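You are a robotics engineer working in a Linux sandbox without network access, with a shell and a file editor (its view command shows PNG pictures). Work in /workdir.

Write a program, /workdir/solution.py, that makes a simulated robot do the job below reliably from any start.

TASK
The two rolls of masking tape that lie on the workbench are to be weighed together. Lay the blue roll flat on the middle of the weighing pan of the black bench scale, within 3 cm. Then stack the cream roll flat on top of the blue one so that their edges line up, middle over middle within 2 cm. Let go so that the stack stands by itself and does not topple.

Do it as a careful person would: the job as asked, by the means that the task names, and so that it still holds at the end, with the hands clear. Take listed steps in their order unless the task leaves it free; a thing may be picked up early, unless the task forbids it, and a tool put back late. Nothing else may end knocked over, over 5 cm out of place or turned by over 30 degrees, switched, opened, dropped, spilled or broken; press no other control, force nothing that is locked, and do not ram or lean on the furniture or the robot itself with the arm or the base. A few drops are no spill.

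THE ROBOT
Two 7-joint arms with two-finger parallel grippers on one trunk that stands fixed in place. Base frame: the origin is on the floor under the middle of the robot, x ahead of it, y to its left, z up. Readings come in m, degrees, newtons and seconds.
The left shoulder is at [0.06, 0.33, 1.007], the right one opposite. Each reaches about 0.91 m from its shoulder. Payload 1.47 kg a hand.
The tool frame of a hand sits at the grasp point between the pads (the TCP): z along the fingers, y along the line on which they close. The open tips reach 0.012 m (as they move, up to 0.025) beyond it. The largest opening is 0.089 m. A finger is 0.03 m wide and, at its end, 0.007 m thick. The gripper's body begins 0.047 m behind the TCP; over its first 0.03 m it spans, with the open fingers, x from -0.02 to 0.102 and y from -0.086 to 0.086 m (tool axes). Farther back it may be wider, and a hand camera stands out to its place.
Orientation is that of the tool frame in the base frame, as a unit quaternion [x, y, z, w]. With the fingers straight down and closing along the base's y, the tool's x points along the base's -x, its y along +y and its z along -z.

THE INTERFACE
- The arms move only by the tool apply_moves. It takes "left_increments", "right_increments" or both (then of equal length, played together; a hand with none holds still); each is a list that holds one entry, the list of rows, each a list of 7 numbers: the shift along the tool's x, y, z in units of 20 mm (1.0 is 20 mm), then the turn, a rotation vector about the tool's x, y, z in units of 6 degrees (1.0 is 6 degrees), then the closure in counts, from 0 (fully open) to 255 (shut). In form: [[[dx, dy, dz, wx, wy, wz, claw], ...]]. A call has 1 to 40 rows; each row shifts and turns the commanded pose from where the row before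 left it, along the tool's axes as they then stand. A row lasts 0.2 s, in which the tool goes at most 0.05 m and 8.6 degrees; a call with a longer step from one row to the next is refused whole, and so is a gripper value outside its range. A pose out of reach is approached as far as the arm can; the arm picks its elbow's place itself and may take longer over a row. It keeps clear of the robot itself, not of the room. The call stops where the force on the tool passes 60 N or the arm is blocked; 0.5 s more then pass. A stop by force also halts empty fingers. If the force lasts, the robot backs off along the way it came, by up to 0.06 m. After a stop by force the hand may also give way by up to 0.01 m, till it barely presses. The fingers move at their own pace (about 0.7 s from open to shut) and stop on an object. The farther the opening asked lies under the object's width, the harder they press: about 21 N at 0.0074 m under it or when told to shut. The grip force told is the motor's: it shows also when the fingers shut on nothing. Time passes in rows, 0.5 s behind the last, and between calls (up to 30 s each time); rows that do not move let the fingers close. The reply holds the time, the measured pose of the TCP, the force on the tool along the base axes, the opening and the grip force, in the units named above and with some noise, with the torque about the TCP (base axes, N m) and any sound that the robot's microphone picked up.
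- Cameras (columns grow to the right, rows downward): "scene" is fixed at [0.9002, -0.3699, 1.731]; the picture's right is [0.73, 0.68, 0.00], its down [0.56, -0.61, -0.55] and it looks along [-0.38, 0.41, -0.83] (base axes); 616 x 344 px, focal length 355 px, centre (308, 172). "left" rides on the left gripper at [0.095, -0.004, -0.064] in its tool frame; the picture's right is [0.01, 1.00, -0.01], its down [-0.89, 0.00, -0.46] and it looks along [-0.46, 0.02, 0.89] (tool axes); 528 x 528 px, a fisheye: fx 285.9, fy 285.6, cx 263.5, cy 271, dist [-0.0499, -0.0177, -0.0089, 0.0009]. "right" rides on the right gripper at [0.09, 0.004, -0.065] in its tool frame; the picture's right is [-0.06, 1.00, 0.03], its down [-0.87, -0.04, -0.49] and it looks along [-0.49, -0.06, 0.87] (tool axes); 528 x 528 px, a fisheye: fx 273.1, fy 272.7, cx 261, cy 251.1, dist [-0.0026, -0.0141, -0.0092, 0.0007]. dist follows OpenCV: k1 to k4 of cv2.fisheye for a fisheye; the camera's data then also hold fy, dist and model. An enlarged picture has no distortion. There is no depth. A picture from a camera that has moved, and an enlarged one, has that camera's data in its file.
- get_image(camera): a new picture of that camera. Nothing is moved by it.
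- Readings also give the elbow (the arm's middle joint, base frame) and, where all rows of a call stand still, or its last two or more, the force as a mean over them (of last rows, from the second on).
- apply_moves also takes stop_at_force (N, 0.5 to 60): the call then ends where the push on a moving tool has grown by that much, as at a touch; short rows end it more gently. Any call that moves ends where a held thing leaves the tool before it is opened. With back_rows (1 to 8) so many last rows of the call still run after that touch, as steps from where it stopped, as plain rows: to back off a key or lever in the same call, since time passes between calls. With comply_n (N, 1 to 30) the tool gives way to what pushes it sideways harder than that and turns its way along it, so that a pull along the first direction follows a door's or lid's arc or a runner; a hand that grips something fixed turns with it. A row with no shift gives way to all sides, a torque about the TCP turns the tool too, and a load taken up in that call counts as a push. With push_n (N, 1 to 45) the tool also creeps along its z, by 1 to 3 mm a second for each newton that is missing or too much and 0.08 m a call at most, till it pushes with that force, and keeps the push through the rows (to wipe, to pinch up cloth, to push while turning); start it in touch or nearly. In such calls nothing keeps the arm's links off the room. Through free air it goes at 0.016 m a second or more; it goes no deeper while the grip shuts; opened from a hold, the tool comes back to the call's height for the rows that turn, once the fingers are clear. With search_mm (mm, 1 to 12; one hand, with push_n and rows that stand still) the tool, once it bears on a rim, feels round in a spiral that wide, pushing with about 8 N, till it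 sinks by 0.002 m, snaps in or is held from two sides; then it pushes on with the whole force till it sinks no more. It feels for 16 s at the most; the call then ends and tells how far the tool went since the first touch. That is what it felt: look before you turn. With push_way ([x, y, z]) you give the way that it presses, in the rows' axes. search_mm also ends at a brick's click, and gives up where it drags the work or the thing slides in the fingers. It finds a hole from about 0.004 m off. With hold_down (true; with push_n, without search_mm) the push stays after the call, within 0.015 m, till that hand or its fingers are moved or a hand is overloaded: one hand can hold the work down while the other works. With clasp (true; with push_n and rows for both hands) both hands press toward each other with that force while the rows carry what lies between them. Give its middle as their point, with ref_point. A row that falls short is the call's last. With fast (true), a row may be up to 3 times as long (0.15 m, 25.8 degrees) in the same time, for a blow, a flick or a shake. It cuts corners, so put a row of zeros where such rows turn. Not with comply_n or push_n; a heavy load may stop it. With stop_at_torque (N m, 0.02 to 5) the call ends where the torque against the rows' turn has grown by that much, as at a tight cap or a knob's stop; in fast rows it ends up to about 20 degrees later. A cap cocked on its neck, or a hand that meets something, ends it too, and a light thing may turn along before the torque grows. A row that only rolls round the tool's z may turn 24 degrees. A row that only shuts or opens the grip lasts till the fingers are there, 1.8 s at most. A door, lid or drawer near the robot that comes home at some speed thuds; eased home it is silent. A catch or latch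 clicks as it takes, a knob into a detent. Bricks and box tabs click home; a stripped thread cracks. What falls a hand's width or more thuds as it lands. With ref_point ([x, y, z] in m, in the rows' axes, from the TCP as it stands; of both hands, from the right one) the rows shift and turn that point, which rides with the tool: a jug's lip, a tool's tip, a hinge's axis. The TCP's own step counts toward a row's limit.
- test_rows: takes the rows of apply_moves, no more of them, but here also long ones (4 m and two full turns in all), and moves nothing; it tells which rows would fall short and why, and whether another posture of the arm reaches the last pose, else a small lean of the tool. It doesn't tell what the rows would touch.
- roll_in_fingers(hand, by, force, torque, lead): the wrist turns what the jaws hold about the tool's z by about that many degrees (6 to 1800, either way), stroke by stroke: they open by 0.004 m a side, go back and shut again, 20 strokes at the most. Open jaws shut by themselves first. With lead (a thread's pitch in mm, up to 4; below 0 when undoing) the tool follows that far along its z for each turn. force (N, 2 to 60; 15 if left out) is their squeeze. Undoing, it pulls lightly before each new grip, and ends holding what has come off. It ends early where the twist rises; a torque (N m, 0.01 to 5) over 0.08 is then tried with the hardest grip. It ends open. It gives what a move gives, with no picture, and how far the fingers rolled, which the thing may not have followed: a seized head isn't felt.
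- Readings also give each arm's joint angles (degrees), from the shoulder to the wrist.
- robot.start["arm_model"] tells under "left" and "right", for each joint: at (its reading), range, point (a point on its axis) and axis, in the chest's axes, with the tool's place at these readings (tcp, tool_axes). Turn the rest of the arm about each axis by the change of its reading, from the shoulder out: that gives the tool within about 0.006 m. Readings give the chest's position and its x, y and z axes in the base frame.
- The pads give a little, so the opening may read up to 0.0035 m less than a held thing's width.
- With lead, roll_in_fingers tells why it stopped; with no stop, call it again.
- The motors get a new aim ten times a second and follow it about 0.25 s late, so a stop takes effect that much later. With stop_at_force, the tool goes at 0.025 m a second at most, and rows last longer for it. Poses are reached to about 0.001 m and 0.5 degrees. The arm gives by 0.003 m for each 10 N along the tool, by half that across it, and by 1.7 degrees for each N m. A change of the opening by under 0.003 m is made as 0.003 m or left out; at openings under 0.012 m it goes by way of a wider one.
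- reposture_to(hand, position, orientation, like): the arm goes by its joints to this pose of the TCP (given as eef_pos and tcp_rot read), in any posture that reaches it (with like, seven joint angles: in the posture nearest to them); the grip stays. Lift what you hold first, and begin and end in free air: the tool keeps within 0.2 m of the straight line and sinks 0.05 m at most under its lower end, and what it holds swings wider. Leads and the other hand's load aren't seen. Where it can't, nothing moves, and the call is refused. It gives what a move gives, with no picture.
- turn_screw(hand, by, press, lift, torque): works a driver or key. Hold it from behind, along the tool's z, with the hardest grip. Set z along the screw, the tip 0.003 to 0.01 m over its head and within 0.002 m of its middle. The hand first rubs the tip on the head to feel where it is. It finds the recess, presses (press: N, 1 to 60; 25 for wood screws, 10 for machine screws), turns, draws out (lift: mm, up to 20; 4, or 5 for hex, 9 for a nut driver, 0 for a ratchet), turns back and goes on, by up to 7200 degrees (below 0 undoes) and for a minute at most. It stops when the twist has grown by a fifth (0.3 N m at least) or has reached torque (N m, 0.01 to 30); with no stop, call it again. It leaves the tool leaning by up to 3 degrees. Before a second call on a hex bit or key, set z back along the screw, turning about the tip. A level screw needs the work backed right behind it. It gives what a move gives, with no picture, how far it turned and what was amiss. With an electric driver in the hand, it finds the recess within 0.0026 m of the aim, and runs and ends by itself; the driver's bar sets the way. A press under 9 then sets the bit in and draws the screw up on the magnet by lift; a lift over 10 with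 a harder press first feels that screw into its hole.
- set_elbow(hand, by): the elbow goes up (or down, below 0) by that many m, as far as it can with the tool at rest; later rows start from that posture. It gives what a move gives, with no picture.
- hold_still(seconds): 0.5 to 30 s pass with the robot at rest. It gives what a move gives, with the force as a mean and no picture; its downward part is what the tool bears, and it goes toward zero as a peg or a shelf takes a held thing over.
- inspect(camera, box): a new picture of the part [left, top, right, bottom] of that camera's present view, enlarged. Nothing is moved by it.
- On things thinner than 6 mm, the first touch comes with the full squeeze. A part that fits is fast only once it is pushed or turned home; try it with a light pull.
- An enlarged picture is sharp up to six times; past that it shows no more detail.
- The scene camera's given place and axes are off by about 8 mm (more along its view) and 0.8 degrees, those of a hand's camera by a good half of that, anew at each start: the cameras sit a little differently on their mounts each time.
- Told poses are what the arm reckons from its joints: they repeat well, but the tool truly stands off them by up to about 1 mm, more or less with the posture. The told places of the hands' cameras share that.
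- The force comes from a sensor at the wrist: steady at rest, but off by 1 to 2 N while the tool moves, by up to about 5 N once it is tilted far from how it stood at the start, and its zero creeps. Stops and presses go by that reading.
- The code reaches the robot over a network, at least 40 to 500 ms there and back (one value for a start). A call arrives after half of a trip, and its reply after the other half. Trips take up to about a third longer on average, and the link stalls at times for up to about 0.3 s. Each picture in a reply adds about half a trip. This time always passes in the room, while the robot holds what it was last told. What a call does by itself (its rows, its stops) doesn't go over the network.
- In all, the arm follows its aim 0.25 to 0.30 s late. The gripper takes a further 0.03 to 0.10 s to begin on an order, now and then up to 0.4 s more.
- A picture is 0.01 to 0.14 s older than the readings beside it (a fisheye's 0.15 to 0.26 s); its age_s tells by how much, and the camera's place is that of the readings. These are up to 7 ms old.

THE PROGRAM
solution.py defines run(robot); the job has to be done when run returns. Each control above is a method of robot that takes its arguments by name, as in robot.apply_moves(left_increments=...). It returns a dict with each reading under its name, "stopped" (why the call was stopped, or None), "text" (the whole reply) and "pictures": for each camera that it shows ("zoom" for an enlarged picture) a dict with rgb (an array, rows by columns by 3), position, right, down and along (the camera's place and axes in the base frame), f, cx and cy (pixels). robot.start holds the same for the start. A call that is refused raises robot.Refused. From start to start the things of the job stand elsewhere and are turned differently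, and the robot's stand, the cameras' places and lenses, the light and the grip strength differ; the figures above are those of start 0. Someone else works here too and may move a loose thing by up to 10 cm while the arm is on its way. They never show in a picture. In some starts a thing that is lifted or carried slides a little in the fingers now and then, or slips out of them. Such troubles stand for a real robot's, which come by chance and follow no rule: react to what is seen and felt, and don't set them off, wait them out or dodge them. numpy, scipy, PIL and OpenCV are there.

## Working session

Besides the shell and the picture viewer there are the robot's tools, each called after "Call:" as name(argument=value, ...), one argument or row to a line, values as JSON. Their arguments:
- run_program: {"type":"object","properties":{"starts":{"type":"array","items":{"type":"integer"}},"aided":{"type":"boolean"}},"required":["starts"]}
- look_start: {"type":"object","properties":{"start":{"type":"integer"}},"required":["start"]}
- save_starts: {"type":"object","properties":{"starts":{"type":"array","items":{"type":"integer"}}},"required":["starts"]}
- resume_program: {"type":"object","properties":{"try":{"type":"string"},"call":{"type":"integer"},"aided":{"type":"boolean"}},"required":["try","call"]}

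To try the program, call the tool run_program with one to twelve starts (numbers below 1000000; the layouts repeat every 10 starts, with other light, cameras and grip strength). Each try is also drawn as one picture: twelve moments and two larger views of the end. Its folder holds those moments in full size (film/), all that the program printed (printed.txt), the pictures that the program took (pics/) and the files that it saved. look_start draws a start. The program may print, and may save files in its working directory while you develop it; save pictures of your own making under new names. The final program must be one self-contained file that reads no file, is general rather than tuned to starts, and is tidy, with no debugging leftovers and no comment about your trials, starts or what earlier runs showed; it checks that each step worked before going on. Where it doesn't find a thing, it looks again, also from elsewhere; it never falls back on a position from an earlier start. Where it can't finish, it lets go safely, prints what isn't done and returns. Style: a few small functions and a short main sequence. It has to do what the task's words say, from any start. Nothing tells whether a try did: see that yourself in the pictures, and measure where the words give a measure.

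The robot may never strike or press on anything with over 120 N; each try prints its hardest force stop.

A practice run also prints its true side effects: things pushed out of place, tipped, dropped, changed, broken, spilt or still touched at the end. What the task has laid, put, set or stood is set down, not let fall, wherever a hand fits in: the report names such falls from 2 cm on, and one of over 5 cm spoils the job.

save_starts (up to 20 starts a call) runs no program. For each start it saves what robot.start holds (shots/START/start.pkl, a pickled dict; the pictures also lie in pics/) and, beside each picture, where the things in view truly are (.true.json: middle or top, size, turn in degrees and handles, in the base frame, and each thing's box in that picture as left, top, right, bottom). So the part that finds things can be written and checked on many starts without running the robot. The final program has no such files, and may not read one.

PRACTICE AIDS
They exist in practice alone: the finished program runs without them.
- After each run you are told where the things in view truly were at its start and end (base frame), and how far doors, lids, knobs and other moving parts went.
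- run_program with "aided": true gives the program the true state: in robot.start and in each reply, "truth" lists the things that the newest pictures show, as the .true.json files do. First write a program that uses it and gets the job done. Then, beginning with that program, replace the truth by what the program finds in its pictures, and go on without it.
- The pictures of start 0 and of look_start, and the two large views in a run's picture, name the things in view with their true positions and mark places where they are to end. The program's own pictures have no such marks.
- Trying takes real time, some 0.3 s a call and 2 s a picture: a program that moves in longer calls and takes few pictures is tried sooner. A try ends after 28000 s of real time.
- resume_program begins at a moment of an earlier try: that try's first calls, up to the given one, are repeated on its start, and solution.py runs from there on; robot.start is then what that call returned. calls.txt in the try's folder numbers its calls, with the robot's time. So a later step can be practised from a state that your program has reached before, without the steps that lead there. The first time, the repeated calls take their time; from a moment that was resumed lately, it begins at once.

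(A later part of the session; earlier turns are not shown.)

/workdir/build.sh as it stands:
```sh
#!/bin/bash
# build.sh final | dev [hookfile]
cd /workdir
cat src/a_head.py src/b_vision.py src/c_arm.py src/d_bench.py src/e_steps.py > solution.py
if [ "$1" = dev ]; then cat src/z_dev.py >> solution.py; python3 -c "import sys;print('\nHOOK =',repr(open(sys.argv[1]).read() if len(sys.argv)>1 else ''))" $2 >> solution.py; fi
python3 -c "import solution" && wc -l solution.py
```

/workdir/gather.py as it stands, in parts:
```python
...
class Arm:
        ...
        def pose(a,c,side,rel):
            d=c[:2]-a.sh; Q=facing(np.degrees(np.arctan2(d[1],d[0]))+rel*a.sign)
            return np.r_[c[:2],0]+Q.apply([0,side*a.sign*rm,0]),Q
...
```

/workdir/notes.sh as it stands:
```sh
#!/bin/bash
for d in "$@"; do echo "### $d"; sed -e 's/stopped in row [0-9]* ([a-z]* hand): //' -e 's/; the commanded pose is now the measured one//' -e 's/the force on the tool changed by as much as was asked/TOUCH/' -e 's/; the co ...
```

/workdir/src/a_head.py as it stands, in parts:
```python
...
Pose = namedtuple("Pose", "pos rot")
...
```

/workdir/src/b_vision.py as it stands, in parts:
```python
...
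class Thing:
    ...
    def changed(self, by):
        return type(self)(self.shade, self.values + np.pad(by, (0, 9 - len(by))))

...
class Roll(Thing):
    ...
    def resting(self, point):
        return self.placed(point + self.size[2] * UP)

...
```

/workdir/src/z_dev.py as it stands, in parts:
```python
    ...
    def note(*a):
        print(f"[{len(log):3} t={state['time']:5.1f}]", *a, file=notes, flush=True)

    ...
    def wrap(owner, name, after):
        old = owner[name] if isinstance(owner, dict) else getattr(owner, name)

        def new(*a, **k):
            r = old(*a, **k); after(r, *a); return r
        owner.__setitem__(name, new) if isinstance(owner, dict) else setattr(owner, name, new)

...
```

```bash
cd /workdir && W=230 ./notes.sh 008_start40 | grep -v -E "stock|bench" | sed -e 's/tilt 0 //g;s/ tt 0//g' ; for s in 41 43 44 47 48; do echo "## $s"; W=330 ./notes.sh 008_start$s | grep -v -E "stock|bench" | grep -A7 HOOK | sed -e 's/tilt 0 //g;s/ tt 0//g' ; done
```

```text
### 008_start40
[ 31 t= 40.4] == GRASP blue -> scale left [0.567 0.107 0.955] [50. -1. -0.]
[ 35 t= 60.2] observe 1 blue [0.6 0.069 0.941] tilt 1 err [-5 -3 0] b100
[ 37 t= 61.6] observe 1 blue [0.6 0.069 0.941] tilt 1 err [-5 -3 0] b100
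[ 38 t= 67.1] stopped left TOUCH [0.5614, 0.1014, 0.9503] [0.3, -0.6, 0.9] 0.054
[ 42 t= 71.1] observe 1 blue [0.592 0.066 0.982] err [-5 -3 1] b100
[ 44 t= 74.7] carry blue [0.66 0.251 0.946] True [40. -0. 0.] 0.0208
[ 45 t= 74.7] observe 1 blue [0.66 0.251 0.986] err [-6 -2 1] | scale [0.654 0.246 0.95 ] err [-9 -2 3] b98 l98
[ 47 t= 76.5] carry blue [0.654 0.246 0.95 ] True [40. -0. 0.] 0.0208
[ 48 t= 76.5] observe 1 blue [0.653 0.246 0.985] err [-6 -1 1] | scale [0.654 0.246 0.951] err [-9 -2 4] b98 l95
[ 48 t= 76.5] HOOK astray blue -56 0.103
[ 57 t= 86.4] observe 3 blue [0.73 0.144 0.954] tilt 13 err [-5 -2 -1] tt 14 | scale [0.653 0.246 0.95 ] err [-10 -2 3] b13 b44 b98 l99
[ 60 t= 90.7] == GRASP blue -> scale left [0.688 0.165 0.981] [ 45. -27. 12.]
[ 64 t= 98.1] observe 1 blue [0.73 0.144 0.953] tilt 13 err [-5 -2 -2] tt 14 b100
[ 65 t=102.7] stopped left None [0.6876, 0.1657, 0.9801] [0.1, -0.2, 0.3] 0.054
[ 68 t=105.6] observe 1 blue [0.715 0.124 0.99 ] tilt 13 err [-4 -2 -1] tt 13 b79 b79 b87 b18 b36 b42 b26 b87 b67 b22 b88 b34 b46 b55 b85 b20 b22 b58 b48 b45 b36
[ 70 t=109.3] carry blue [0.653 0.246 0.95 ] True [ 40. -18. 1.] 0.0212
[ 71 t=109.3] observe 1 blue [0.653 0.246 0.985] err [-5 -1 -1] | scale [0.654 0.246 0.948] err [-9 -2 1] b79 b79 b79 b3 b16 b79 b79 b39 b80 b20 b35 b48 b11 b35 b72 b27 b24 b22 b81 b41 b39 l100
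[ 72 t=112.9] stopped left TOUCH [0.6254, 0.2795, 0.9777] [0.0, -0.2, 0.3] 0.0212
[ 79 t=119.2] observe 3 blue [0.652 0.245 0.96 ] err [-7 -2 0] | scale [0.654 0.247 0.948] err [-9 -1 1] b11 b100 l97
[ 82 t=124.2] == GRASP cream -> blue right [ 0.654 -0.217 0.957] [-30. 0. -0.]
[ 86 t=132.6] observe 1 cream [ 0.688 -0.173 0.939] err [ 1 4 -2] c97
[ 88 t=134.1] observe 1 cream [ 0.688 -0.173 0.939] err [ 1 4 -2] c100
[ 89 t=139.2] stopped right TOUCH [0.6623, -0.2171, 0.951] [-0.1, -0.1, 1.3] 0.0544
[ 93 t=143.2] observe 1 cream [ 0.686 -0.172 0.98 ] err [ 1 3 -1] c100
[ 93 t=143.2] carry cream [0.652 0.245 0.974] False [-30. -0. 0.] 0.02
[ 95 t=146.3] stopped right the held thing left the tool [0.602, -0.0803, 0.9986] [0.2, 0.0, 0.9] 0.0
[102 t=152.7] observe 3 cream [ 0.637 -0.071 0.941] err [0 3 0] c17 c15 c16 c100
[105 t=158.1] == GRASP cream -> blue right [ 0.62 -0.117 0.958] [-20. -0. -0.]
[109 t=166.5] observe 1 cream [ 0.637 -0.071 0.94 ] err [ 0 3 -1] c99
[110 t=172.0] stopped right TOUCH [0.6206, -0.1174, 0.9507] [0.1, 0.4, 0.9] 0.054
[114 t=175.9] observe 1 cream [ 0.636 -0.069 0.981] err [0 4 0] c100
[114 t=175.9] carry cream [0.652 0.245 0.974] False [-20. -0. 0.] 0.0196
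[116 t=178.9] stopped right the held thing left the tool [0.5727, -0.0102, 0.9966] [-0.1, 0.0, 0.5] 0.0
[123 t=185.0] observe 3 cream [0.586 0.032 0.941] err [0 3 0] c14 c12 c16 c99
[126 t=189.6] == GRASP cream -> blue left [0.595 0.08 0.958] [-10. -0. -0.]
[130 t=198.0] observe 1 cream [0.579 0.033 0.944] err [-7 4 3] c97
[132 t=199.4] observe 1 cream [0.579 0.033 0.944] err [-7 4 3] c99
[133 t=205.1] stopped left TOUCH [0.5886, 0.0814, 0.9498] [0.0, -0.4, 0.6] 0.0544
[137 t=209.0] observe 1 cream [0.572 0.039 0.98 ] err [-6 5 -1] c40 c100
[139 t=213.2] carry cream [0.652 0.245 0.973] True [30. -0. 0.] 0.0208
[140 t=213.2] observe 1 blue [0.652 0.246 0.956] err [-7 -1 -4] | cream [0.652 0.246 1.001] err [-7 0 -1] | scale [0.654 0.247 0.947] err [-9 -1 0] c98 b97 l98
[140 t=213.2] HOOK astray cream -130 0.054
[149 t=222.6] observe 3 blue [0.656 0.25 0.956] err [-7 -1 -4] | cream [0.605 0.197 0.978] tilt 21 err [-9 -2 -1] tt 20 | scale [0.653 0.247 0.946] err [-10 -1 -1] c14 c10 c25 c41 c56 c54 c94 b97 l100
[152 t=227.7] == GRASP cream -> blue left [0.6 0.241 1.006] [ -2. -14. 15.]
[156 t=235.5] observe 1 cream [0.607 0.202 0.976] tilt 20 err [-7 3 -3] tt 20 c97
[158 t=237.0] observe 1 cream [0.607 0.202 0.977] tilt 20 err [-7 3 -2] tt 20 c97
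[159 t=241.6] stopped left None [0.6011, 0.2448, 1.0037] [-0.3, -0.2, 0.4] 0.054
[162 t=244.4] observe 1 cream [0.59 0.196 1.015] tilt 20 err [-8 4 0] tt 19 c95
[164 t=248.8] carry cream [0.656 0.25 0.969] True [30. -0. -0.] 0.0208
[165 t=248.8] observe 1 blue [0.656 0.25 0.956] err [-7 -1 -4] | cream [0.655 0.251 0.997] err [-9 0 1] tt 1 | scale [0.654 0.248 0.947] err [-9 0 0] c95 b93 l98
[166 t=251.1] stopped left TOUCH [0.6396, 0.2924, 1.0031] [-0.2, -0.1, 0.1] 0.0208
[173 t=257.4] observe 3 blue [0.655 0.25 0.957] err [-8 -1 -3] | cream [0.656 0.25 0.986] err [-9 -1 -1] | scale [0.653 0.247 0.947] err [-10 -1 0] c92 b94 l98
[175 t=262.6] END cpu 19.2
## 41
[ 81 t=149.7] HOOK astray blue -31 0.108
[ 83 t=155.1] stopped left TOUCH [0.7146, 0.1501, 0.976] [0.6, 0.1, 0.0] 0.0201
[ 90 t=162.5] observe 3 blue [0.734 0.108 0.961] err [3 3 0] | scale [0.676 0.141 0.949] err [-2 4 1] b3 b26 b51 b100 l97
[ 93 t=168.4] == GRASP blue -> scale left [0.729 0.158 0.979] [ 0. -12. -0.]
[ 97 t=177.6] observe 1 blue [0.734 0.107 0.962] err [3 2 1] b100
[ 98 t=182.7] stopped left None [0.7303, 0.1557, 0.9796] [0.2, 0.1, 0.2] 0.0541
[101 t=185.9] observe 1 blue [0.727 0.11 1.002] err [3 2 1] tt 1 b100
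[103 t=189.3] carry blue [0.676 0.141 0.949] True [ 20. -12. -0.] 0.0213
--
[153 t=270.9] HOOK astray cream -98 0.075
[162 t=281.9] observe 3 blue [0.676 0.15 0.958] err [ 2 5 -3] | cream [0.673 0.006 0.952] tilt 11 err [ 0 4 -1] tt 11 | scale [0.676 0.142 0.946] err [-2 5 -2] c12 c10 c10 c51 c55 c50 c99 b100 l97
[165 t=287.0] == GRASP cream -> blue right [ 0.665 -0.045 0.959] [-10. 2. 11.]
[169 t=295.6] observe 1 cream [ 0.668 -0. 0.952] tilt 11 err [-5 -2 -1] tt 11 c96
[171 t=297.5] observe 1 cream [ 0.668 -0. 0.952] tilt 11 err [-5 -2 -1] tt 11 c98
[172 t=302.5] stopped right None [0.66, -0.051, 0.9579] [0.6, 0.9, 0.4] 0.0541
[175 t=305.9] observe 1 cream [ 0.662 -0.012 0.991] tilt 11 err [-6 -3 -1] tt 10 c100
[175 t=305.9] carry cream [0.676 0.15 0.971] False [-10. 2. 11.] 0.0216
## 43
[ 45 t= 78.3] HOOK astray blue -134 0.092
[ 54 t= 87.4] observe 3 blue [0.33 0.191 0.952] err [ 1 -3 -1] tt 2 | scale [0.396 0.254 0.939] err [ 0 -4 1] b99 l100
[ 57 t= 91.9] == GRASP blue -> scale left [0.33 0.24 0.968] [-0. 0. -0.]
[ 61 t= 99.3] observe 1 blue [0.392 0.257 0.949] err [ 2 -4 -2] b3 b5 b4 b100
[ 68 t=105.4] observe 3 blue [0.391 0.257 0.95 ] err [ 1 -4 -1] | scale [0.394 0.255 0.937] err [-2 -3 -1] b97 l98
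[ 71 t=108.8] == GRASP cream -> blue left [ 0.294 -0.019 0.947] [ 0. -0. -0.]
[ 75 t=116.6] observe 1 cream [ 0.295 -0.069 0.933] err [-2 -3 1] c99
[ 77 t=118.0] observe 1 cream [ 0.296 -0.069 0.934] err [-1 -3 2] c99
--
[ 85 t=132.4] HOOK astray cream -39 0.072
[ 94 t=141.3] observe 3 blue [0.385 0.262 0.948] err [ 1 -3 -3] | cream [0.439 0.215 0.968] tilt 19 err [ 0 -4 -1] tt 19 | scale [0.395 0.256 0.936] err [-1 -2 -2] c31 c41 c94 b98 l95
[ 97 t=145.6] == GRASP cream -> blue left [0.42 0.251 0.999] [31. 6. 18.]
[101 t=152.7] observe 1 cream [0.439 0.215 0.967] tilt 19 err [ 0 -4 -2] tt 19 c93
[102 t=157.5] stopped left None [0.4208, 0.2519, 0.9993] [0.0, 0.4, 0.1] 0.0545
[105 t=160.2] observe 1 cream [0.449 0.205 1.002] tilt 18 err [ 1 -3 -2] tt 20 c98
[107 t=163.3] carry cream [0.385 0.262 0.961] True [30. 0. 0.] 0.0209
[108 t=163.3] observe 1 blue [0.385 0.262 0.948] err [ 1 -3 -3] | cream [0.384 0.262 0.989] err [ 0 -3 -1] tt 2 | scale [0.395 0.255 0.934] err [-1 -3 -4] c97 b97 l100
## 44
[ 88 t=132.6] HOOK astray blue -130 0.081
[ 97 t=141.1] observe 3 blue [0.636 0.191 0.965] err [6 1 1] tt 1 | scale [0.689 0.25 0.954] err [2 1 5] b96 l88
[100 t=144.9] == GRASP blue -> scale left [0.611 0.234 0.98 ] [30. 0. -0.]
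[104 t=151.5] observe 1 blue [0.636 0.191 0.965] err [6 1 1] tt 1 b100
[105 t=156.0] stopped left None [0.6102, 0.2337, 0.9808] [-0.4, 0.4, 0.2] 0.054
[108 t=158.6] observe 1 blue [0.641 0.193 1.006] err [6 1 2] tt 1 b100
[110 t=160.8] carry blue [0.689 0.25 0.954] True [30. 0. -0.] 0.0205
[111 t=160.8] observe 1 blue [0.688 0.25 0.988] err [5 1 2] tt 1 | scale [0.688 0.25 0.951] err [1 1 2] b100 l98
--
[136 t=195.0] HOOK astray cream -106 0.063
[145 t=203.5] observe 3 blue [0.69 0.252 0.958] err [ 6 2 -4] | cream [0.67 0.191 0.982] tilt 24 err [3 0 0] tt 23 | scale [0.689 0.251 0.947] err [ 2 2 -2] c26 c46 c77 c30 c45 c47 c89 b97 l94
[148 t=207.7] == GRASP cream -> blue left [0.642 0.224 1.011] [ 27. -18. 17.]
[152 t=214.4] observe 1 cream [0.67 0.191 0.982] tilt 24 err [3 0 0] tt 23 c95
[153 t=218.8] stopped left None [0.643, 0.2246, 1.0098] [-0.5, -0.3, 0.6] 0.054
[156 t=221.5] observe 1 cream [0.666 0.175 1.019] tilt 23 err [3 1 1] tt 23 c85 c85 c80 c42 c52 c40 c48 c54 c62 c22 c38 c84 c36 c57 c44 c36 c40 c33 c38 c35 c72
[158 t=224.7] carry cream [0.69 0.252 0.972] True [30. -0. 0.] 0.0209
[159 t=224.7] observe 1 blue [0.69 0.254 0.959] err [ 6 1 -3] | cream [0.691 0.253 1. ] err [3 1 1] tt 1 | scale [0.689 0.25 0.947] err [ 2 1 -2] c98 b100 l100
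## 47
[ 62 t=101.5] HOOK astray blue -114 0.101
[ 71 t=111.4] observe 3 blue [0.361 0.072 0.853] tilt 10 err [-1 -3 -1] tt 10 | scale [0.404 0.2 0.851] err [-4 -3 1] b3 b5 b62 b70 b72 b69 b99 l89
[ 74 t=116.3] == GRASP blue -> scale right [0.369 0.025 0.863] [10. -2. 10.]
[ 78 t=125.0] observe 1 blue [0.361 0.074 0.853] tilt 10 err [-1 -1 -1] tt 10 b100
[ 79 t=129.7] stopped right None [0.3692, 0.0273, 0.8625] [-0.1, -0.3, 0.0] 0.0536
[ 82 t=132.6] observe 1 blue [0.363 0.064 0.893] tilt 10 err [ 0 -1 0] tt 10 b100
[ 84 t=136.0] carry blue [0.404 0.2 0.851] True [10. -0. 0.] 0.0197
[ 85 t=136.0] observe 1 blue [0.404 0.2 0.884] err [-1 -2 0] | scale [0.404 0.201 0.849] err [-4 -2 -1] b100 l98
--
[110 t=175.8] HOOK astray cream -52 0.076
[119 t=185.5] observe 3 cream [0.487 0.091 0.855] tilt 11 err [-3 -4 0] tt 11 | scale [0.404 0.2 0.848] err [-4 -3 -2] c9 c6 c11 c55 c57 c58 c99 l91
[122 t=191.4] == GRASP cream -> blue right [0.488 0.045 0.865] [ 0. 3. 11.]
[126 t=200.7] observe 1 cream [0.487 0.093 0.854] tilt 11 err [-3 -2 -1] tt 11 c97
[127 t=205.6] stopped right None [0.4877, 0.0449, 0.8645] [-0.1, -0.5, 0.2] 0.0536
[130 t=208.4] observe 1 cream [0.486 0.079 0.892] tilt 11 err [-4 -4 0] tt 11 c95
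[132 t=212.3] carry cream [0.405 0.2 0.87 ] True [10. 0. 0.] 0.018
[133 t=212.3] observe 1 blue [0.404 0.202 0.858] err [-1 -2 -4] | cream [0.404 0.201 0.897] err [-4 -4 0] tt 1 | scale [0.404 0.201 0.846] err [-4 -2 -4] c100 b100 l98
## 48
[ 84 t=132.0] HOOK astray blue -66 0.103
[ 93 t=140.9] observe 3 blue [0.713 0.026 0.961] tilt 10 err [ 4 -4 -3] tt 12 | scale [0.669 0.156 0.958] err [ 0 -1 0] b6 b6 b57 b44 b45 b36 b69 b69 b69 b69 b69 b69 b69 b69 b70 b69 b69 b69 b69 b69 b39 l95
[ 96 t=145.4] == GRASP blue -> scale left [0.688 0.068 0.987] [ 16. -23. 11.]
[100 t=153.0] observe 1 blue [0.714 0.029 0.965] tilt 10 err [ 5 -1 1] tt 12 b100
[102 t=154.3] observe 1 blue [0.714 0.029 0.964] tilt 10 err [ 5 -1 0] tt 12 b100
[103 t=159.1] stopped left None [0.689, 0.0709, 0.9895] [0.4, 0.1, -0.1] 0.0541
[106 t=161.8] observe 1 blue [0.701 0.016 1.004] tilt 10 err [ 5 -2 1] tt 10 b98
[108 t=165.2] carry blue [0.669 0.156 0.958] True [ 20. -20. 0.] 0.0224
--
[158 t=237.2] HOOK astray cream -132 0.058
[167 t=245.9] observe 3 blue [0.668 0.156 0.967] err [ 3 -2 -5] | cream [0.621 0.104 0.99 ] tilt 20 err [ 1 -2 -1] tt 20 | scale [0.67 0.155 0.954] err [ 1 -2 -4] c14 c16 c39 c31 c52 c52 c92 b99 l93
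[170 t=250.9] == GRASP cream -> blue left [0.607 0.148 1.016] [ 8. -15. 13.]
[174 t=258.6] observe 1 cream [0.622 0.105 0.99 ] tilt 20 err [ 2 -1 -1] tt 20 c96
[175 t=263.1] stopped left None [0.6083, 0.1476, 1.0163] [0.3, 0.1, -0.3] 0.0541
[178 t=265.9] observe 1 cream [0.614 0.094 1.03 ] tilt 20 err [ 1 -1 0] tt 20 c88 c88 c91 c17 c59 c26 c19 c62 c93
[180 t=269.2] carry cream [0.668 0.156 0.981] True [20. 0. -1.] 0.0205
[181 t=269.2] observe 1 blue [0.67 0.155 0.968] err [ 3 -3 -4] | cream [0.669 0.155 1.008] err [ 2 -2 0] tt 1 | scale [0.669 0.155 0.956] err [ 0 -2 -2] c98 b100 l95
```

```bash
cd /workdir && cat > hook_moved.py <<'EOF'
rng = np.random.default_rng(int(1e4 * abs(sum(robot.start["left_eef_pos"]))))
st = dict(rounds=0, off=False, both=False)
def shift(d):
    a = rng.uniform(np.radians(60), np.radians(300))
    return d * np.array([np.cos(a), np.sin(a), 0])
def stock(r, b, tours):
    st["rounds"] += 1
    if st["rounds"] < 3:
        for n in list(b.things):
            del b.things[n]; b.missing.add(n)
    elif st["rounds"] == 3 and "scale" in b.things:
        by = [*shift(0.085), 0, 0, rng.uniform(-0.45, 0.45)]
        note("HOOK scale", np.round(by, 3))
        b.things["scale"] = b.things["scale"].changed(by)
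wrap(Bench, "take_stock", stock)
def astray(r, bench, arm, name, base):
    if r and name == "blue" and not st["off"]:
        st["off"] = 1
        by = shift(0.055); note("HOOK blue", np.round(by, 3))
        G["bear"](bench, arm, name, [Pose(arm.pose.pos + by, arm.pose.rot)])
wrap(G, "bring_over", astray)
def after(r, b, name, base):
    if st["off"] == 1:
        st["off"] = 2
        b.things["blue"] = b.things["blue"].resting(b.things["scale"].pos)
    elif st["off"] == 2 and name == "blue" and G["blue_in_place"](b):
        st["off"] = 3
        by = shift(0.08); note("HOOK both", np.round(by, 3))
        for n in ("blue", "scale"):
            b.things[n] = b.things[n].changed(by)
wrap(G, "transfer", after)
EOF
./build.sh dev hook_moved.py
```

```text
857 solution.py
```

Call:
run_program(
  starts=[42,45,50,58],
  aided=true,
)

```text
start 42: the program ran to its end; ended at 518 s after 323 calls; force stops 0; side effects: none; picture: runs/009_start42/film.png
truly, at the start (base frame, m): masking tape middle [0.391, 0.107, 0.843], turned 98.0 degrees; bench scale pan top [0.346, 0.28, 0.849], turned -90.0 degrees; masking tape middle [0.296, -0.005, 0.843], turned -52.0 degrees; lid middle [0.478, 0.495, 0.968], turned 168.0 degrees; penetrating oil can middle [0.478, 0.495, 0.903], turned 168.0 degrees; bench scale middle [0.329, 0.28, 0.84], turned -90.0 degrees; small solvent dish middle [0.668, 0.411, 0.844], turned -46.0 degrees; bud box lid middle [0.706, 0.545, 0.848], turned to -0.0 degrees (shut 0.0, open 115.0); cotton bud box middle [0.706, 0.545, 0.839], turned -86.0 degrees; black can grip middle [0.702, 0.316, 0.837], turned -108.0 degrees; steel drip tray middle [0.566, 0.707, 0.84], turned -136.0 degrees; bench scale tare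 button middle [0.248, 0.228, 0.85], slid to -0.0 (shut 0.0, open 0.002); acetone bottle middle [0.775, 0.379, 0.874], turned -95.0 degrees; jointing paste tube middle [0.628, -0.004, 0.844], turned -104.0 degrees; measuring beaker middle [0.483, -0.219, 0.855], turned -45.0 degrees; metal bottle cap middle [0.661, 0.187, 0.839], turned -86.0 degrees
truly, at the end (base frame, m): masking tape middle [0.342, 0.281, 0.86], turned 112.0 degrees; bench scale pan top [0.346, 0.28, 0.849], turned -90.0 degrees; masking tape middle [0.344, 0.28, 0.884], turned -9.0 degrees; lid middle [0.478, 0.495, 0.968], turned 168.0 degrees; penetrating oil can middle [0.478, 0.495, 0.903], turned 168.0 degrees
truly, parts that move: bud box lid turns from 0 (shut) to 115 (open) degrees: -0 at the start, -0 to -0 on the way, -0 at the end; bench scale tare button slides from 0 (shut) to 2 (open) mm: -0 at the start, -0 to 1.8 on the way, -0 at the end; oil can trigger turns from 0 (shut) to 12 (open) degrees: -0 at the start, -0 to -0 on the way, -0 at the end
Done: the blue roll lies on the middle of the pan, the cream roll on it.

start 45: the program ran to its end; ended at 425 s after 307 calls; force stops 0; side effects: none; picture: runs/009_start45/film.png
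truly, at the start (base frame, m): masking tape middle [0.48, -0.155, 0.937], turned 179.0 degrees; bench scale pan top [0.406, 0.124, 0.943], turned -92.0 degrees; masking tape middle [0.251, -0.269, 0.937], turned -66.0 degrees; bench scale tare button middle [0.296, 0.069, 0.944], slid to -0.0 (shut 0.0, open 0.002); lid middle [0.306, -0.536, 1.149], turned -125.0 degrees; bench scale middle [0.387, 0.124, 0.933], turned -92.0 degrees; motor oil bottle middle [0.306, -0.536, 1.04], turned -125.0 degrees; lid middle [0.637, 0.222, 1.17], turned 132.0 degrees; measuring beaker middle [0.461, -0.5, 0.95], turned -95.0 degrees; deionised water bottle middle [0.637, 0.222, 1.051], turned 132.0 degrees; cross-head screwdriver middle [0.679, -0.355, 0.936], turned 8.0 degrees
truly, at the end (base frame, m): masking tape middle [0.404, 0.124, 0.956], turned 133.0 degrees; bench scale pan top [0.406, 0.124, 0.943], turned -92.0 degrees; masking tape middle [0.407, 0.125, 0.982], turned -35.0 degrees; lid middle [0.306, -0.536, 1.149], turned -125.0 degrees; motor oil bottle middle [0.306, -0.536, 1.04], turned -125.0 degrees; measuring beaker middle [0.461, -0.5, 0.95], turned -95.0 degrees; lid middle [0.637, 0.222, 1.17], turned 132.0 degrees; steel flat bar middle [0.439, -0.69, 0.93], turned -127.0 degrees
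truly, parts that move: bench scale tare button slides from 0 (shut) to 2 (open) mm: -0 at the start, -0 to -0 on the way, -0 at the end
Looking again: the cream roll is not where it was.
Done: the blue roll lies on the middle of the pan, the cream roll on it.

start 50: the program ran to its end; ended at 505 s after 302 calls; force stops 0; side effects: none; picture: runs/009_start50/film.png
truly, at the start (base frame, m): masking tape middle [0.605, 0.072, 0.941], turned 4.0 degrees; bench scale pan top [0.663, 0.248, 0.947], turned -89.0 degrees; masking tape middle [0.687, -0.177, 0.941], turned -134.0 degrees; bench scale tare button middle [0.554, 0.188, 0.948], slid to -0.0 (shut 0.0, open 0.002); bench scale middle [0.644, 0.248, 0.938], turned -89.0 degrees; lid middle [0.628, 0.491, 1.185], turned -62.0 degrees
truly, at the end (base frame, m): masking tape middle [0.662, 0.248, 0.96], turned 66.0 degrees; bench scale pan top [0.663, 0.248, 0.947], turned -89.0 degrees; masking tape middle [0.664, 0.248, 0.987], turned -88.0 degrees; deionised water bottle middle [0.628, 0.491, 1.06], turned -62.0 degrees
truly, parts that move: bench scale tare button slides from 0 (shut) to 2 (open) mm: -0 at the start, -0 to -0 on the way, -0 at the end
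Looking again: the blue roll is not where it was.
Done: the blue roll lies on the middle of the pan, the cream roll on it.

start 58: the program ran to its end; ended at 453 s after 251 calls; force stops 0; side effects: none; picture: runs/009_start58/film.png
truly, at the start (base frame, m): masking tape middle [0.729, -0.137, 0.952], turned 84.0 degrees; bench scale pan top [0.669, 0.157, 0.958], turned -87.0 degrees; masking tape middle [0.578, -0.258, 0.952], turned -72.0 degrees; bench scale tare button middle [0.561, 0.091, 0.959], slid to -0.0 (shut 0.0, open 0.002); bench scale middle [0.65, 0.156, 0.949], turned -87.0 degrees
truly, at the end (base frame, m): masking tape middle [0.672, 0.164, 0.972], turned 137.0 degrees; bench scale pan top [0.669, 0.157, 0.958], turned -87.0 degrees; masking tape middle [0.673, 0.164, 0.999], turned -45.0 degrees
truly, parts that move: bench scale tare button slides from 0 (shut) to 2 (open) mm: -0 at the start, -0 to -0 on the way, -0 at the end
Looking again: the right hand stopped short (stopped in row 3 (right hand): the held thing left the tool; the commanded pose is now the measured one).
Done: the blue roll lies on the middle of the pan, the cream roll on it.
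```

```bash
cd /workdir && W=400 ./notes.sh 009_start42 | grep -E "HOOK|GRASP|carry|scale|MISS|test_rows" | sed -e 's/tilt 0 //g;s/ tt 0//g' | cut -c1-215; for s in 45 50 58; do echo "## $s"; W=400 ./notes.sh 009_start$s | grep -E "HOOK|GRASP|stock|MISS|test_rows" | sed -e 's/tilt 0 //g;s/ tt 0//g' | cut -c1-170; done
```

```text
[ 30 t= 47.4] stock 0.835 blue [0.388 0.103 0.844] tilt 1 err [-3 -4 1] | cream [ 0.294 -0.01 0.844] err [-2 -5 1] | scale [0.341 0.276 0.85 ] err [-5 -4 1] b96 b0 b61 b99 b53 c99 c28 c99 c42 c30 l82 l86 l0 l0 l99 l
[ 56 t= 94.0] stock 0.835 blue [0.387 0.102 0.844] err [-4 -5 1] | cream [ 0.292 -0.008 0.842] err [-4 -3 -1] | scale [0.342 0.277 0.849] err [-4 -3 0] b98 b61 b98 b50 c98 c28 c25 c95 c14 c94 c50 l85 l79 l75 l0 l0 l
[ 82 t=146.6] stock 0.835 blue [0.391 0.103 0.844] tilt 1 err [ 0 -4 1] | cream [ 0.296 -0.009 0.844] err [ 0 -4 1] | scale [0.345 0.278 0.848] err [-1 -2 -1] b96 b64 b99 b66 b0 c98 c98 c28 c99 c93 c30 l96 l39 l88 l
[ 82 t=146.6] HOOK scale [-0.083 0.017 0. 0. 0. -0.313]
[ 83 t=146.6] == GRASP blue -> scale right [0.398 0.06 0.861] [10. -0. 1.]
[ 96 t=183.0] carry blue [0.261 0.295 0.844] True [30. -0. 0.] 0.0196
[ 97 t=183.0] observe 1 blue [0.262 0.296 0.884] tilt 1 err [ 0 -2 1] | scale MISSING b100 l10 l14 l18 l29 l27 l20
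[ 99 t=185.4] carry blue [0.261 0.295 0.844] True [30. 0. 0.] 0.0196
[100 t=185.4] observe 1 blue [0.262 0.295 0.884] err [ 0 -3 2] tt 1 | scale MISSING b100 l17 l19 l22 l31 l18 l33
[102 t=187.8] carry blue [0.261 0.295 0.844] True [30. 0. 0.] 0.0196
[103 t=187.8] observe 1 blue [0.262 0.295 0.884] err [ 0 -3 1] tt 1 | scale MISSING b100 l10 l21 l16 l24 l25 l24
[105 t=191.1] carry blue [0.261 0.295 0.844] True [60. 0. -0.] 0.0196
[106 t=191.1] observe 1 blue [0.261 0.295 0.883] err [ 1 -3 1] tt 1 | scale MISSING b100 l14 l11 l43 l46 l35 l7
[108 t=193.5] carry blue [0.261 0.295 0.844] True [60. 0. 0.] 0.0196
[109 t=193.5] observe 1 blue [0.261 0.295 0.884] err [ 1 -2 1] tt 1 | scale MISSING b100 l14 l14 l34 l52 l29 l24
[111 t=195.8] carry blue [0.261 0.295 0.844] True [60. 0. -0.] 0.0196
[112 t=195.8] observe 1 blue [0.261 0.295 0.883] err [ 1 -2 1] tt 1 | scale MISSING b100 l23 l11 l29 l45 l29 l25
[114 t=200.3] carry blue [0.261 0.295 0.844] True [-0. 0. 0.] 0.0196
[115 t=200.3] observe 1 blue [0.261 0.295 0.885] err [-1 -2 2] | scale MISSING b100 l7 l5 l24 l29 l13 l13
[117 t=202.7] carry blue [0.261 0.295 0.844] True [-0. 0. 0.] 0.0196
[118 t=202.7] observe 1 blue [0.262 0.296 0.884] err [-1 -2 1] tt 1 | scale MISSING b100 l5 l21 l18 l36 l18 l15
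[120 t=205.0] carry blue [0.261 0.295 0.844] True [-0. 0. -0.] 0.0196
[121 t=205.0] observe 1 blue [0.261 0.295 0.884] err [-2 -2 1] | scale MISSING b100 l7 l10 l29 l15 l16 l15
[123 t=209.4] carry blue [0.261 0.295 0.844] True [-50. 0. -0.] 0.0196
[124 t=209.4] observe 1 blue [0.262 0.295 0.883] err [-3 -1 1] tt 1 | scale MISSING b100 l2 l10 l4 l30 l18 l15
[126 t=211.7] carry blue [0.261 0.295 0.844] True [-50. 0. 0.] 0.0196
[127 t=211.7] observe 1 blue [0.261 0.296 0.884] err [-3 0 1] | scale MISSING b100 l0 l7 l25 l15 l20 l15
[129 t=214.0] carry blue [0.261 0.295 0.844] True [-50. -0. -0.] 0.0196
[130 t=214.0] observe 1 blue [0.261 0.295 0.883] err [-3 -1 1] | scale MISSING b100 l7 l9 l13 l27 l15 l11
[132 t=220.4] carry blue [0.43 0.19 0.831] True [10. 0. 0.] 0.0196
[168 t=268.0] observe 5 scale [0.342 0.28 0.847] err [-4 0 -2] l6 l8 l84 l45 l37 l30
[168 t=268.0] stock 0.831 blue [0.432 0.189 0.855] tilt 12 err [-1 -3 1] tt 12 | cream [ 0.296 -0.009 0.84 ] err [ 0 -4 -3] | scale [0.342 0.28 0.847] err [-4 0 -2] [[46.4, 14.5, 24.2], [44.1, 18.3, 21.5], [205.8, 1
[169 t=268.0] == GRASP blue -> scale right [0.441 0.144 0.863] [11. 6. 11.]
[179 t=293.5] carry blue [0.342 0.28 0.847] True [20. -0. 1.] 0.0196
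[180 t=293.5] observe 1 blue [0.342 0.279 0.884] err [-1 -3 1] tt 1 | scale [0.343 0.278 0.847] err [-3 -2 -2] b100 l95
[180 t=293.5] HOOK blue [-0.049 -0.025 0. ]
[189 t=304.6] observe 3 blue [0.294 0.255 0.862] err [-1 -2 0] tt 1 | scale [0.344 0.277 0.85 ] err [-2 -3 1] b96 l94
[192 t=309.8] == GRASP cream -> blue left [0.304 0.034 0.859] [-10. -0. 0.]
[205 t=334.9] carry cream [0.344 0.277 0.874] True [30. -0. 0.] 0.0189
[206 t=334.9] observe 1 blue [0.291 0.256 0.856] err [-4 -1 -6] tt 1 | cream [0.343 0.278 0.9 ] err [-5 -1 -1] | scale [0.342 0.279 0.846] err [-4 -1 -3] c85 c81 c73 c10 c26 c86 c34 c29 c75 c32 c29 c60 c29 c24 c73 c
[208 t=339.1] carry cream [0.34 0.09 0.831] True [10. -0. 0.] 0.0189
[219 t=354.4] == GRASP blue -> scale right [0.313 0.218 0.873] [30. 0. -0.]
[231 t=375.3] carry blue [0.342 0.279 0.846] True [30. -0. 0.] 0.0191
[232 t=375.3] observe 1 blue [0.341 0.278 0.883] err [-1 -3 1] tt 1 | scale [0.343 0.278 0.848] err [-3 -2 -1] b100 l95
[240 t=385.0] observe 3 blue [0.341 0.278 0.862] err [ 0 -3 2] | scale [0.344 0.278 0.849] err [-2 -2 0] b99 l95
[242 t=391.2] HOOK both [ 0.013 -0.079 0. ]
[243 t=391.2] == GRASP cream -> blue right [0.348 0.046 0.86 ] [10. -0. 0.]
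[256 t=415.5] carry cream [0.354 0.199 0.874] True [20. 0. -0.] 0.0189
[257 t=415.5] observe 1 blue [0.34 0.281 0.856] err [-1 0 -4] | cream [0.354 0.199 0.901] tilt 2 err [-3 -6 0] | scale MISSING c88 c88 c89 c13 c26 c89 c13 c87 c86 c21 c87 c89 c18 c36 c91 c23 c43 c91 c21 c96 b9 b4 b2
[259 t=420.1] carry cream [0.36 0.01 0.831] True [10. 1. -2.] 0.0189
[295 t=471.3] observe 5 scale [0.342 0.279 0.846] err [-4 -1 -3] l14 l19 l84 l38 l39 l34
[295 t=471.3] stock 0.831 blue [0.34 0.281 0.856] err [-1 0 -4] | cream [0.36 0.012 0.842] err [-3 -3 -1] | scale [0.342 0.279 0.846] err [-4 -1 -3] [[46.4, 14.7, 24.0], [44.1, 17.4, 21.7], [205.8, 162.4, 18.0]]
[296 t=471.3] == GRASP cream -> blue left [0.36 0.055 0.861] [ 0. -0. -0.]
[309 t=501.8] carry cream [0.34 0.28 0.867] True [30. -0. -0.] 0.0191
[310 t=501.8] observe 1 blue [0.339 0.279 0.855] err [-2 -2 -5] | cream [0.341 0.28 0.893] err [-5 -2 -2] | scale [0.341 0.278 0.843] err [-5 -2 -6] c98 b100 l100
[312 t=503.8] carry cream [0.339 0.279 0.867] True [30. -0. -0.] 0.0191
[313 t=503.8] observe 1 blue [0.338 0.279 0.856] err [-3 -2 -4] | cream [0.339 0.279 0.894] err [-4 -1 -2] | scale [0.341 0.279 0.843] err [-5 -1 -6] c98 b100 l98
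[321 t=512.8] observe 3 blue [0.339 0.279 0.857] err [-3 -2 -3] | cream [0.339 0.278 0.882] err [-5 -2 -2] | scale [0.342 0.278 0.844] err [-4 -2 -5] c88 b91 l96
## 45
[ 30 t= 37.7] stock 0.925 blue [ 0.476 -0.154 0.938] err [-4 1 1] | cream [ 0.248 -0.268 0.939] err [-3 1 2] | scale [0.403 0.127 0.944] err [-3 3 1] b99 b98 b0 c100 c40 
[ 56 t= 80.0] stock 0.925 blue [ 0.476 -0.152 0.938] err [-4 3 1] | cream [ 0.248 -0.266 0.941] err [-3 3 4] | scale [0.403 0.126 0.944] err [-3 2 1] b100 b98 b98 b0 c0 c
[ 82 t=128.8] stock 0.925 blue [ 0.477 -0.156 0.937] err [-3 -1 0] | cream [ 0.252 -0.269 0.933] err [ 1 0 -4] | scale [0.405 0.127 0.943] err [-1 3 0] b100 b99 c100 c0 c
[ 82 t=128.8] HOOK scale [ 0.041 0.074 0. 0. 0. -0.109]
[ 83 t=128.8] == GRASP blue -> scale right [ 0.46 -0.202 0.954] [-20. -0. -0.]
[ 97 t=162.6] observe 1 blue [0.447 0.201 0.98 ] err [-1 2 1] | scale MISSING b100 l2 l5 l22 l11 l18 l22
[100 t=164.5] observe 1 blue [0.446 0.201 0.98 ] err [-1 2 2] | scale MISSING b100 l2 l12 l29 l9 l9 l22
[103 t=166.4] observe 1 blue [0.445 0.201 0.979] err [-1 2 2] | scale MISSING b100 l0 l2 l24 l15
[106 t=169.3] observe 1 blue [0.446 0.202 0.979] err [-2 1 2] | scale MISSING b100 l5 l10 l44 l29 l25 l18
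[109 t=171.2] observe 1 blue [0.445 0.202 0.979] err [-3 1 1] | scale MISSING b100 l8 l14 l38 l39 l31 l42
[112 t=173.1] observe 1 blue [0.446 0.201 0.979] err [-2 1 1] | scale MISSING b100 l10 l10 l38 l38 l20 l22
[115 t=177.2] observe 1 blue [0.446 0.2 0.978] err [0 2 1] | scale MISSING b100 l9 l11 l29 l20 l25 l25
[118 t=179.1] observe 1 blue [0.446 0.201 0.98 ] err [0 2 1] tt 1 | scale MISSING b100 l15 l13 l42 l33 l35 l16
[121 t=181.0] observe 1 blue [0.445 0.201 0.98 ] err [0 2 2] tt 1 | scale MISSING b100 l5 l4 l29 l29 l22 l20
[127 t=187.4] HOOK blue [-0.006 -0.055 0. ]
[139 t=202.3] == GRASP cream -> blue left [ 0.277 -0.226 0.949] [-30. 0. 0.]
[153 t=221.1] == GRASP cream -> blue right [ 0.283 -0.248 0.955] [-20. 0. 0.]
[180 t=260.9] == GRASP blue -> scale left [0.4 0.145 0.968] [10. -0. 0.]
[206 t=291.2] HOOK both [-0.08 -0.004 0. ]
[207 t=291.2] == GRASP cream -> blue right [ 0.391 -0.128 0.952] [-10. 0. -0.]
[219 t=311.8] observe 1 blue MISSING | cream [0.326 0.12 0.999] tilt 4 err [-2 2 0] tt 4 | scale MISSING c80 c81 c97 b2 b16 b11 b29 b27 b13 b27 b27 b22 b27 b25 b27 b27 b3
[222 t=314.0] observe 1 blue MISSING | cream [0.326 0.12 0.997] err [-1 2 0] | scale MISSING c95 b0 b7 b4 b11 b24 b13 b18 b24 b18 b15 b24 b13 b15 b24 b24 b22 b24 b16 b15 
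[225 t=316.1] observe 1 blue MISSING | cream [0.325 0.12 0.996] err [-2 2 0] tt 1 | scale MISSING c97 b0 b5 b7 b9 b22 b11 b16 b20 b16 b14 b24 b14 b12 b16 b14 b16 b22 b16 
[228 t=319.2] observe 1 blue MISSING | cream [0.325 0.119 0.996] err [-2 0 0] | scale MISSING c98 b0 b0 b7 b13 b6 b7 b9 b7 b5 b11 b12 b5 b9 b2 b9 b9 b11 b9 b11 b1 b9 l26 
[231 t=321.4] observe 1 blue MISSING | cream [0.325 0.119 0.996] err [-2 0 0] | scale MISSING c98 b0 b4 b13 b13 b4 b14 b11 b17 b10 b13 b6 b11 b16 b12 b5 b9 b12 b12 b11 b0
[234 t=323.6] observe 1 blue MISSING | cream [0.326 0.12 0.997] err [-2 0 0] | scale MISSING c98 b0 b3 b12 b9 b18 b10 b18 b16 b11 b16 b16 b8 b22 b22 b8 b18 b15 b10 b16 b1
[237 t=328.0] observe 1 blue MISSING | cream [0.325 0.12 0.996] err [-1 2 -1] | scale MISSING c93 b0 b9 b16 b2 b9 b12 b2 b9 b8 b0 b11 b8 b2 b14 b13 b4 b3 b14 b2 b7 b9 l43
[240 t=330.2] observe 1 blue MISSING | cream [0.326 0.12 0.996] err [-1 2 0] tt 1 | scale MISSING c92 b0 b9 b13 b3 b10 b9 b0 b9 b11 b0 b8 b7 b1 b7 b11 b2 b0 b8 b1 b9 b8 l
[243 t=332.4] observe 1 blue MISSING | cream [0.325 0.12 0.997] err [-2 2 0] tt 1 | scale MISSING c92 b0 b10 b11 b2 b10 b10 b3 b10 b9 b0 b11 b12 b1 b7 b13 b3 b7 b15 b2 b7
[246 t=336.4] observe 1 blue [0.406 0.127 0.955] err [ 2 3 -1] | cream [0.325 0.119 0.994] err [1 3 0] tt 2 | scale MISSING c88 b0 b11 b2 b64 b75 b13 b73 b73 b25 b40 b73 
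[284 t=388.0] stock 0.924 blue [0.406 0.127 0.955] err [ 2 3 -1] | cream [ 0.31 -0.08 0.935] err [-3 1 -2] | scale [0.404 0.127 0.943] err [-2 3 0] [[52.2, 16.3, 26.2], [
[285 t=388.0] == GRASP cream -> blue right [ 0.31 -0.129 0.952] [-0. 0. -0.]
## 50
[ 30 t= 43.3] stock 0.928 blue [0.604 0.071 0.943] tilt 1 err [-1 -1 2] | cream [ 0.688 -0.177 0.94 ] err [ 1 0 -1] | scale [0.661 0.249 0.948] err [-2 1 1] b99 b99 b93 c
[ 56 t= 90.8] stock 0.928 blue [0.609 0.073 0.939] tilt 1 err [ 4 1 -2] | cream [ 0.685 -0.177 0.942] err [-2 0 1] | scale [0.664 0.25 0.944] err [ 1 2 -3] b99 b99 b0 c10
[ 82 t=144.7] stock 0.928 blue [0.608 0.069 0.942] err [ 3 -3 1] | cream [ 0.69 -0.179 0.942] err [ 3 -2 1] | scale [0.665 0.246 0.947] err [ 2 -2 0] b99 b99 b99 b87 c100
[ 82 t=144.7] HOOK scale [-0.014 0.084 0. 0. 0. -0.436]
[ 83 t=144.7] == GRASP blue -> scale left [0.591 0.115 0.957] [20. -0. -0.]
[ 97 t=176.8] == GRASP blue -> scale left [0.562 0.11 0.954] [-10. -0. -0.]
[112 t=203.3] HOOK blue [-0.047 0.028 0. ]
[124 t=220.5] == GRASP cream -> blue right [ 0.665 -0.222 0.958] [-30. 0. -0.]
[148 t=261.8] == GRASP cream -> blue left [0.572 0.088 0.957] [10. 0. 0.]
[175 t=308.6] == GRASP blue -> scale left [0.585 0.316 0.974] [40. 0. -0.]
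[196 t=341.8] HOOK both [-0.078 0.019 0. ]
[197 t=341.8] == GRASP cream -> blue left [0.573 0.088 0.956] [10. -0. -0.]
[209 t=364.3] observe 1 blue MISSING | cream [0.587 0.27 1.002] err [3 2 0] | scale MISSING c87 c85 c65 c15 c12 c73 c23 c22 c65 c26 c22 c38 c20 c15 c76 c19 c17 c44 c24 c2
[212 t=367.3] observe 1 blue MISSING | cream [0.588 0.269 1.001] err [3 2 0] | scale MISSING c87 c87 c65 c8 c16 c71 c18 c25 c65 c15 c20 c56 c12 c18 c75 c18 c14 c40 c12 c1
[215 t=370.4] observe 1 blue MISSING | cream [0.588 0.269 1.001] err [2 3 0] | scale MISSING c85 c87 c64 c9 c20 c73 c17 c23 c64 c12 c20 c40 c12 c18 c76 c25 c14 c44 c9 c14
[218 t=374.0] observe 1 blue MISSING | cream [0.588 0.27 1.002] err [3 1 0] | scale MISSING c81 c79 c69 c13 c12 c73 c18 c20 c65 c14 c12 c62 c19 c19 c67 c16 c21 c36 c15 c2
[221 t=377.0] observe 1 blue MISSING | cream [0.588 0.268 1.001] err [ 3 1 -1] | scale MISSING c85 c85 c75 c11 c11 c73 c17 c17 c76 c12 c12 c64 c20 c17 c75 c14 c23 c27 c21
[224 t=380.0] observe 1 blue MISSING | cream [0.589 0.27 1.001] tilt 1 err [4 1 0] tt 1 | scale MISSING c85 c87 c73 c11 c14 c73 c18 c18 c73 c12 c15 c60 c18 c17 c73 c19 c2
[227 t=385.4] observe 1 blue MISSING | cream [0.588 0.269 1.001] err [ 1 4 -1] tt 1 | scale MISSING c91 b0 b8 b4 b40 b44 b18 b35 b47 b47 b47 b56 b53 b47 b47 b49 b36 b47 b
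[230 t=388.2] observe 1 blue MISSING | cream [0.589 0.269 1.002] err [2 4 0] | scale MISSING c91 b3 b8 b7 b38 b51 b15 b31 b55 b53 b31 b31 b29 b51 b53 b55 b22 b53 b53 b31 
[233 t=390.9] observe 1 blue MISSING | cream [0.589 0.269 1.001] err [ 2 4 -1] | scale MISSING c89 b3 b8 b15 b38 b51 b16 b49 b56 b56 b40 b44 b27 b55 b56 b56 b29 b56 b55 b
[236 t=395.5] observe 1 blue [0.661 0.253 0.959] err [-1 5 -1] | cream [0.588 0.269 1.002] err [-2 4 0] | scale MISSING c91 b3 b4 b0 b73 b82 b60 b40 b82 b82 b82 b82 b82 b
[274 t=457.2] stock 0.928 blue [0.661 0.253 0.959] err [-1 5 -1] | cream [0.562 0.06 0.941] err [4 0 0] | scale [0.664 0.247 0.946] err [ 1 -1 -1] [[52.5, 16.1, 27.2], [5
[275 t=457.2] == GRASP cream -> blue left [0.53 0.097 0.957] [40. -0. 0.]
## 58
[ 30 t= 46.3] stock 0.942 blue [ 0.729 -0.135 0.953] err [0 2 1] | cream [ 0.581 -0.256 0.952] err [3 2 0] | scale [0.666 0.16 0.962] err [-3 3 4] b100 b100 b97 c99 c100 
[ 56 t= 96.7] stock 0.942 blue [ 0.731 -0.136 0.954] tilt 1 err [2 1 2] | cream [ 0.581 -0.258 0.953] err [3 0 1] | scale [0.666 0.159 0.962] err [-3 2 4] b98 b87 b100 c9
[ 82 t=153.2] stock 0.942 blue [ 0.73 -0.133 0.954] err [1 4 2] | cream [ 0.581 -0.255 0.952] err [3 3 0] | scale [0.667 0.161 0.961] err [-2 4 3] b99 b99 b63 c99 c100 l9
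[ 82 t=153.2] HOOK scale [-0.053 -0.067 0. 0. 0. -0.28 ]
[ 83 t=153.2] == GRASP blue -> scale right [ 0.701 -0.174 0.972] [-30. -12. 0.]
[103 t=197.7] == GRASP blue -> scale right [ 0.684 -0.164 0.969] [-50. -0. 0.]
[125 t=237.4] == GRASP blue -> scale left [ 0.53 -0.04 0.97] [0. 0. 0.]
[137 t=261.2] observe 1 blue [0.614 0.094 0.995] err [0 2 0] | scale MISSING b100 l8 l7 l60 l40 l24 l29
[143 t=267.5] HOOK blue [-0.054 0.011 0. ]
[155 t=284.6] == GRASP cream -> blue right [ 0.548 -0.294 0.965] [-40. -0. 0.]
[179 t=325.6] == GRASP cream -> blue left [ 0.552 -0.011 0.968] [10. -0. 0.]
[204 t=372.4] == GRASP blue -> scale left [0.59 0.213 0.986] [30. 0. 0.]
[225 t=408.4] HOOK both [-0.046 0.065 0. ]
[226 t=408.4] == GRASP cream -> blue left [ 0.552 -0.011 0.968] [10. 0. 0.]
```

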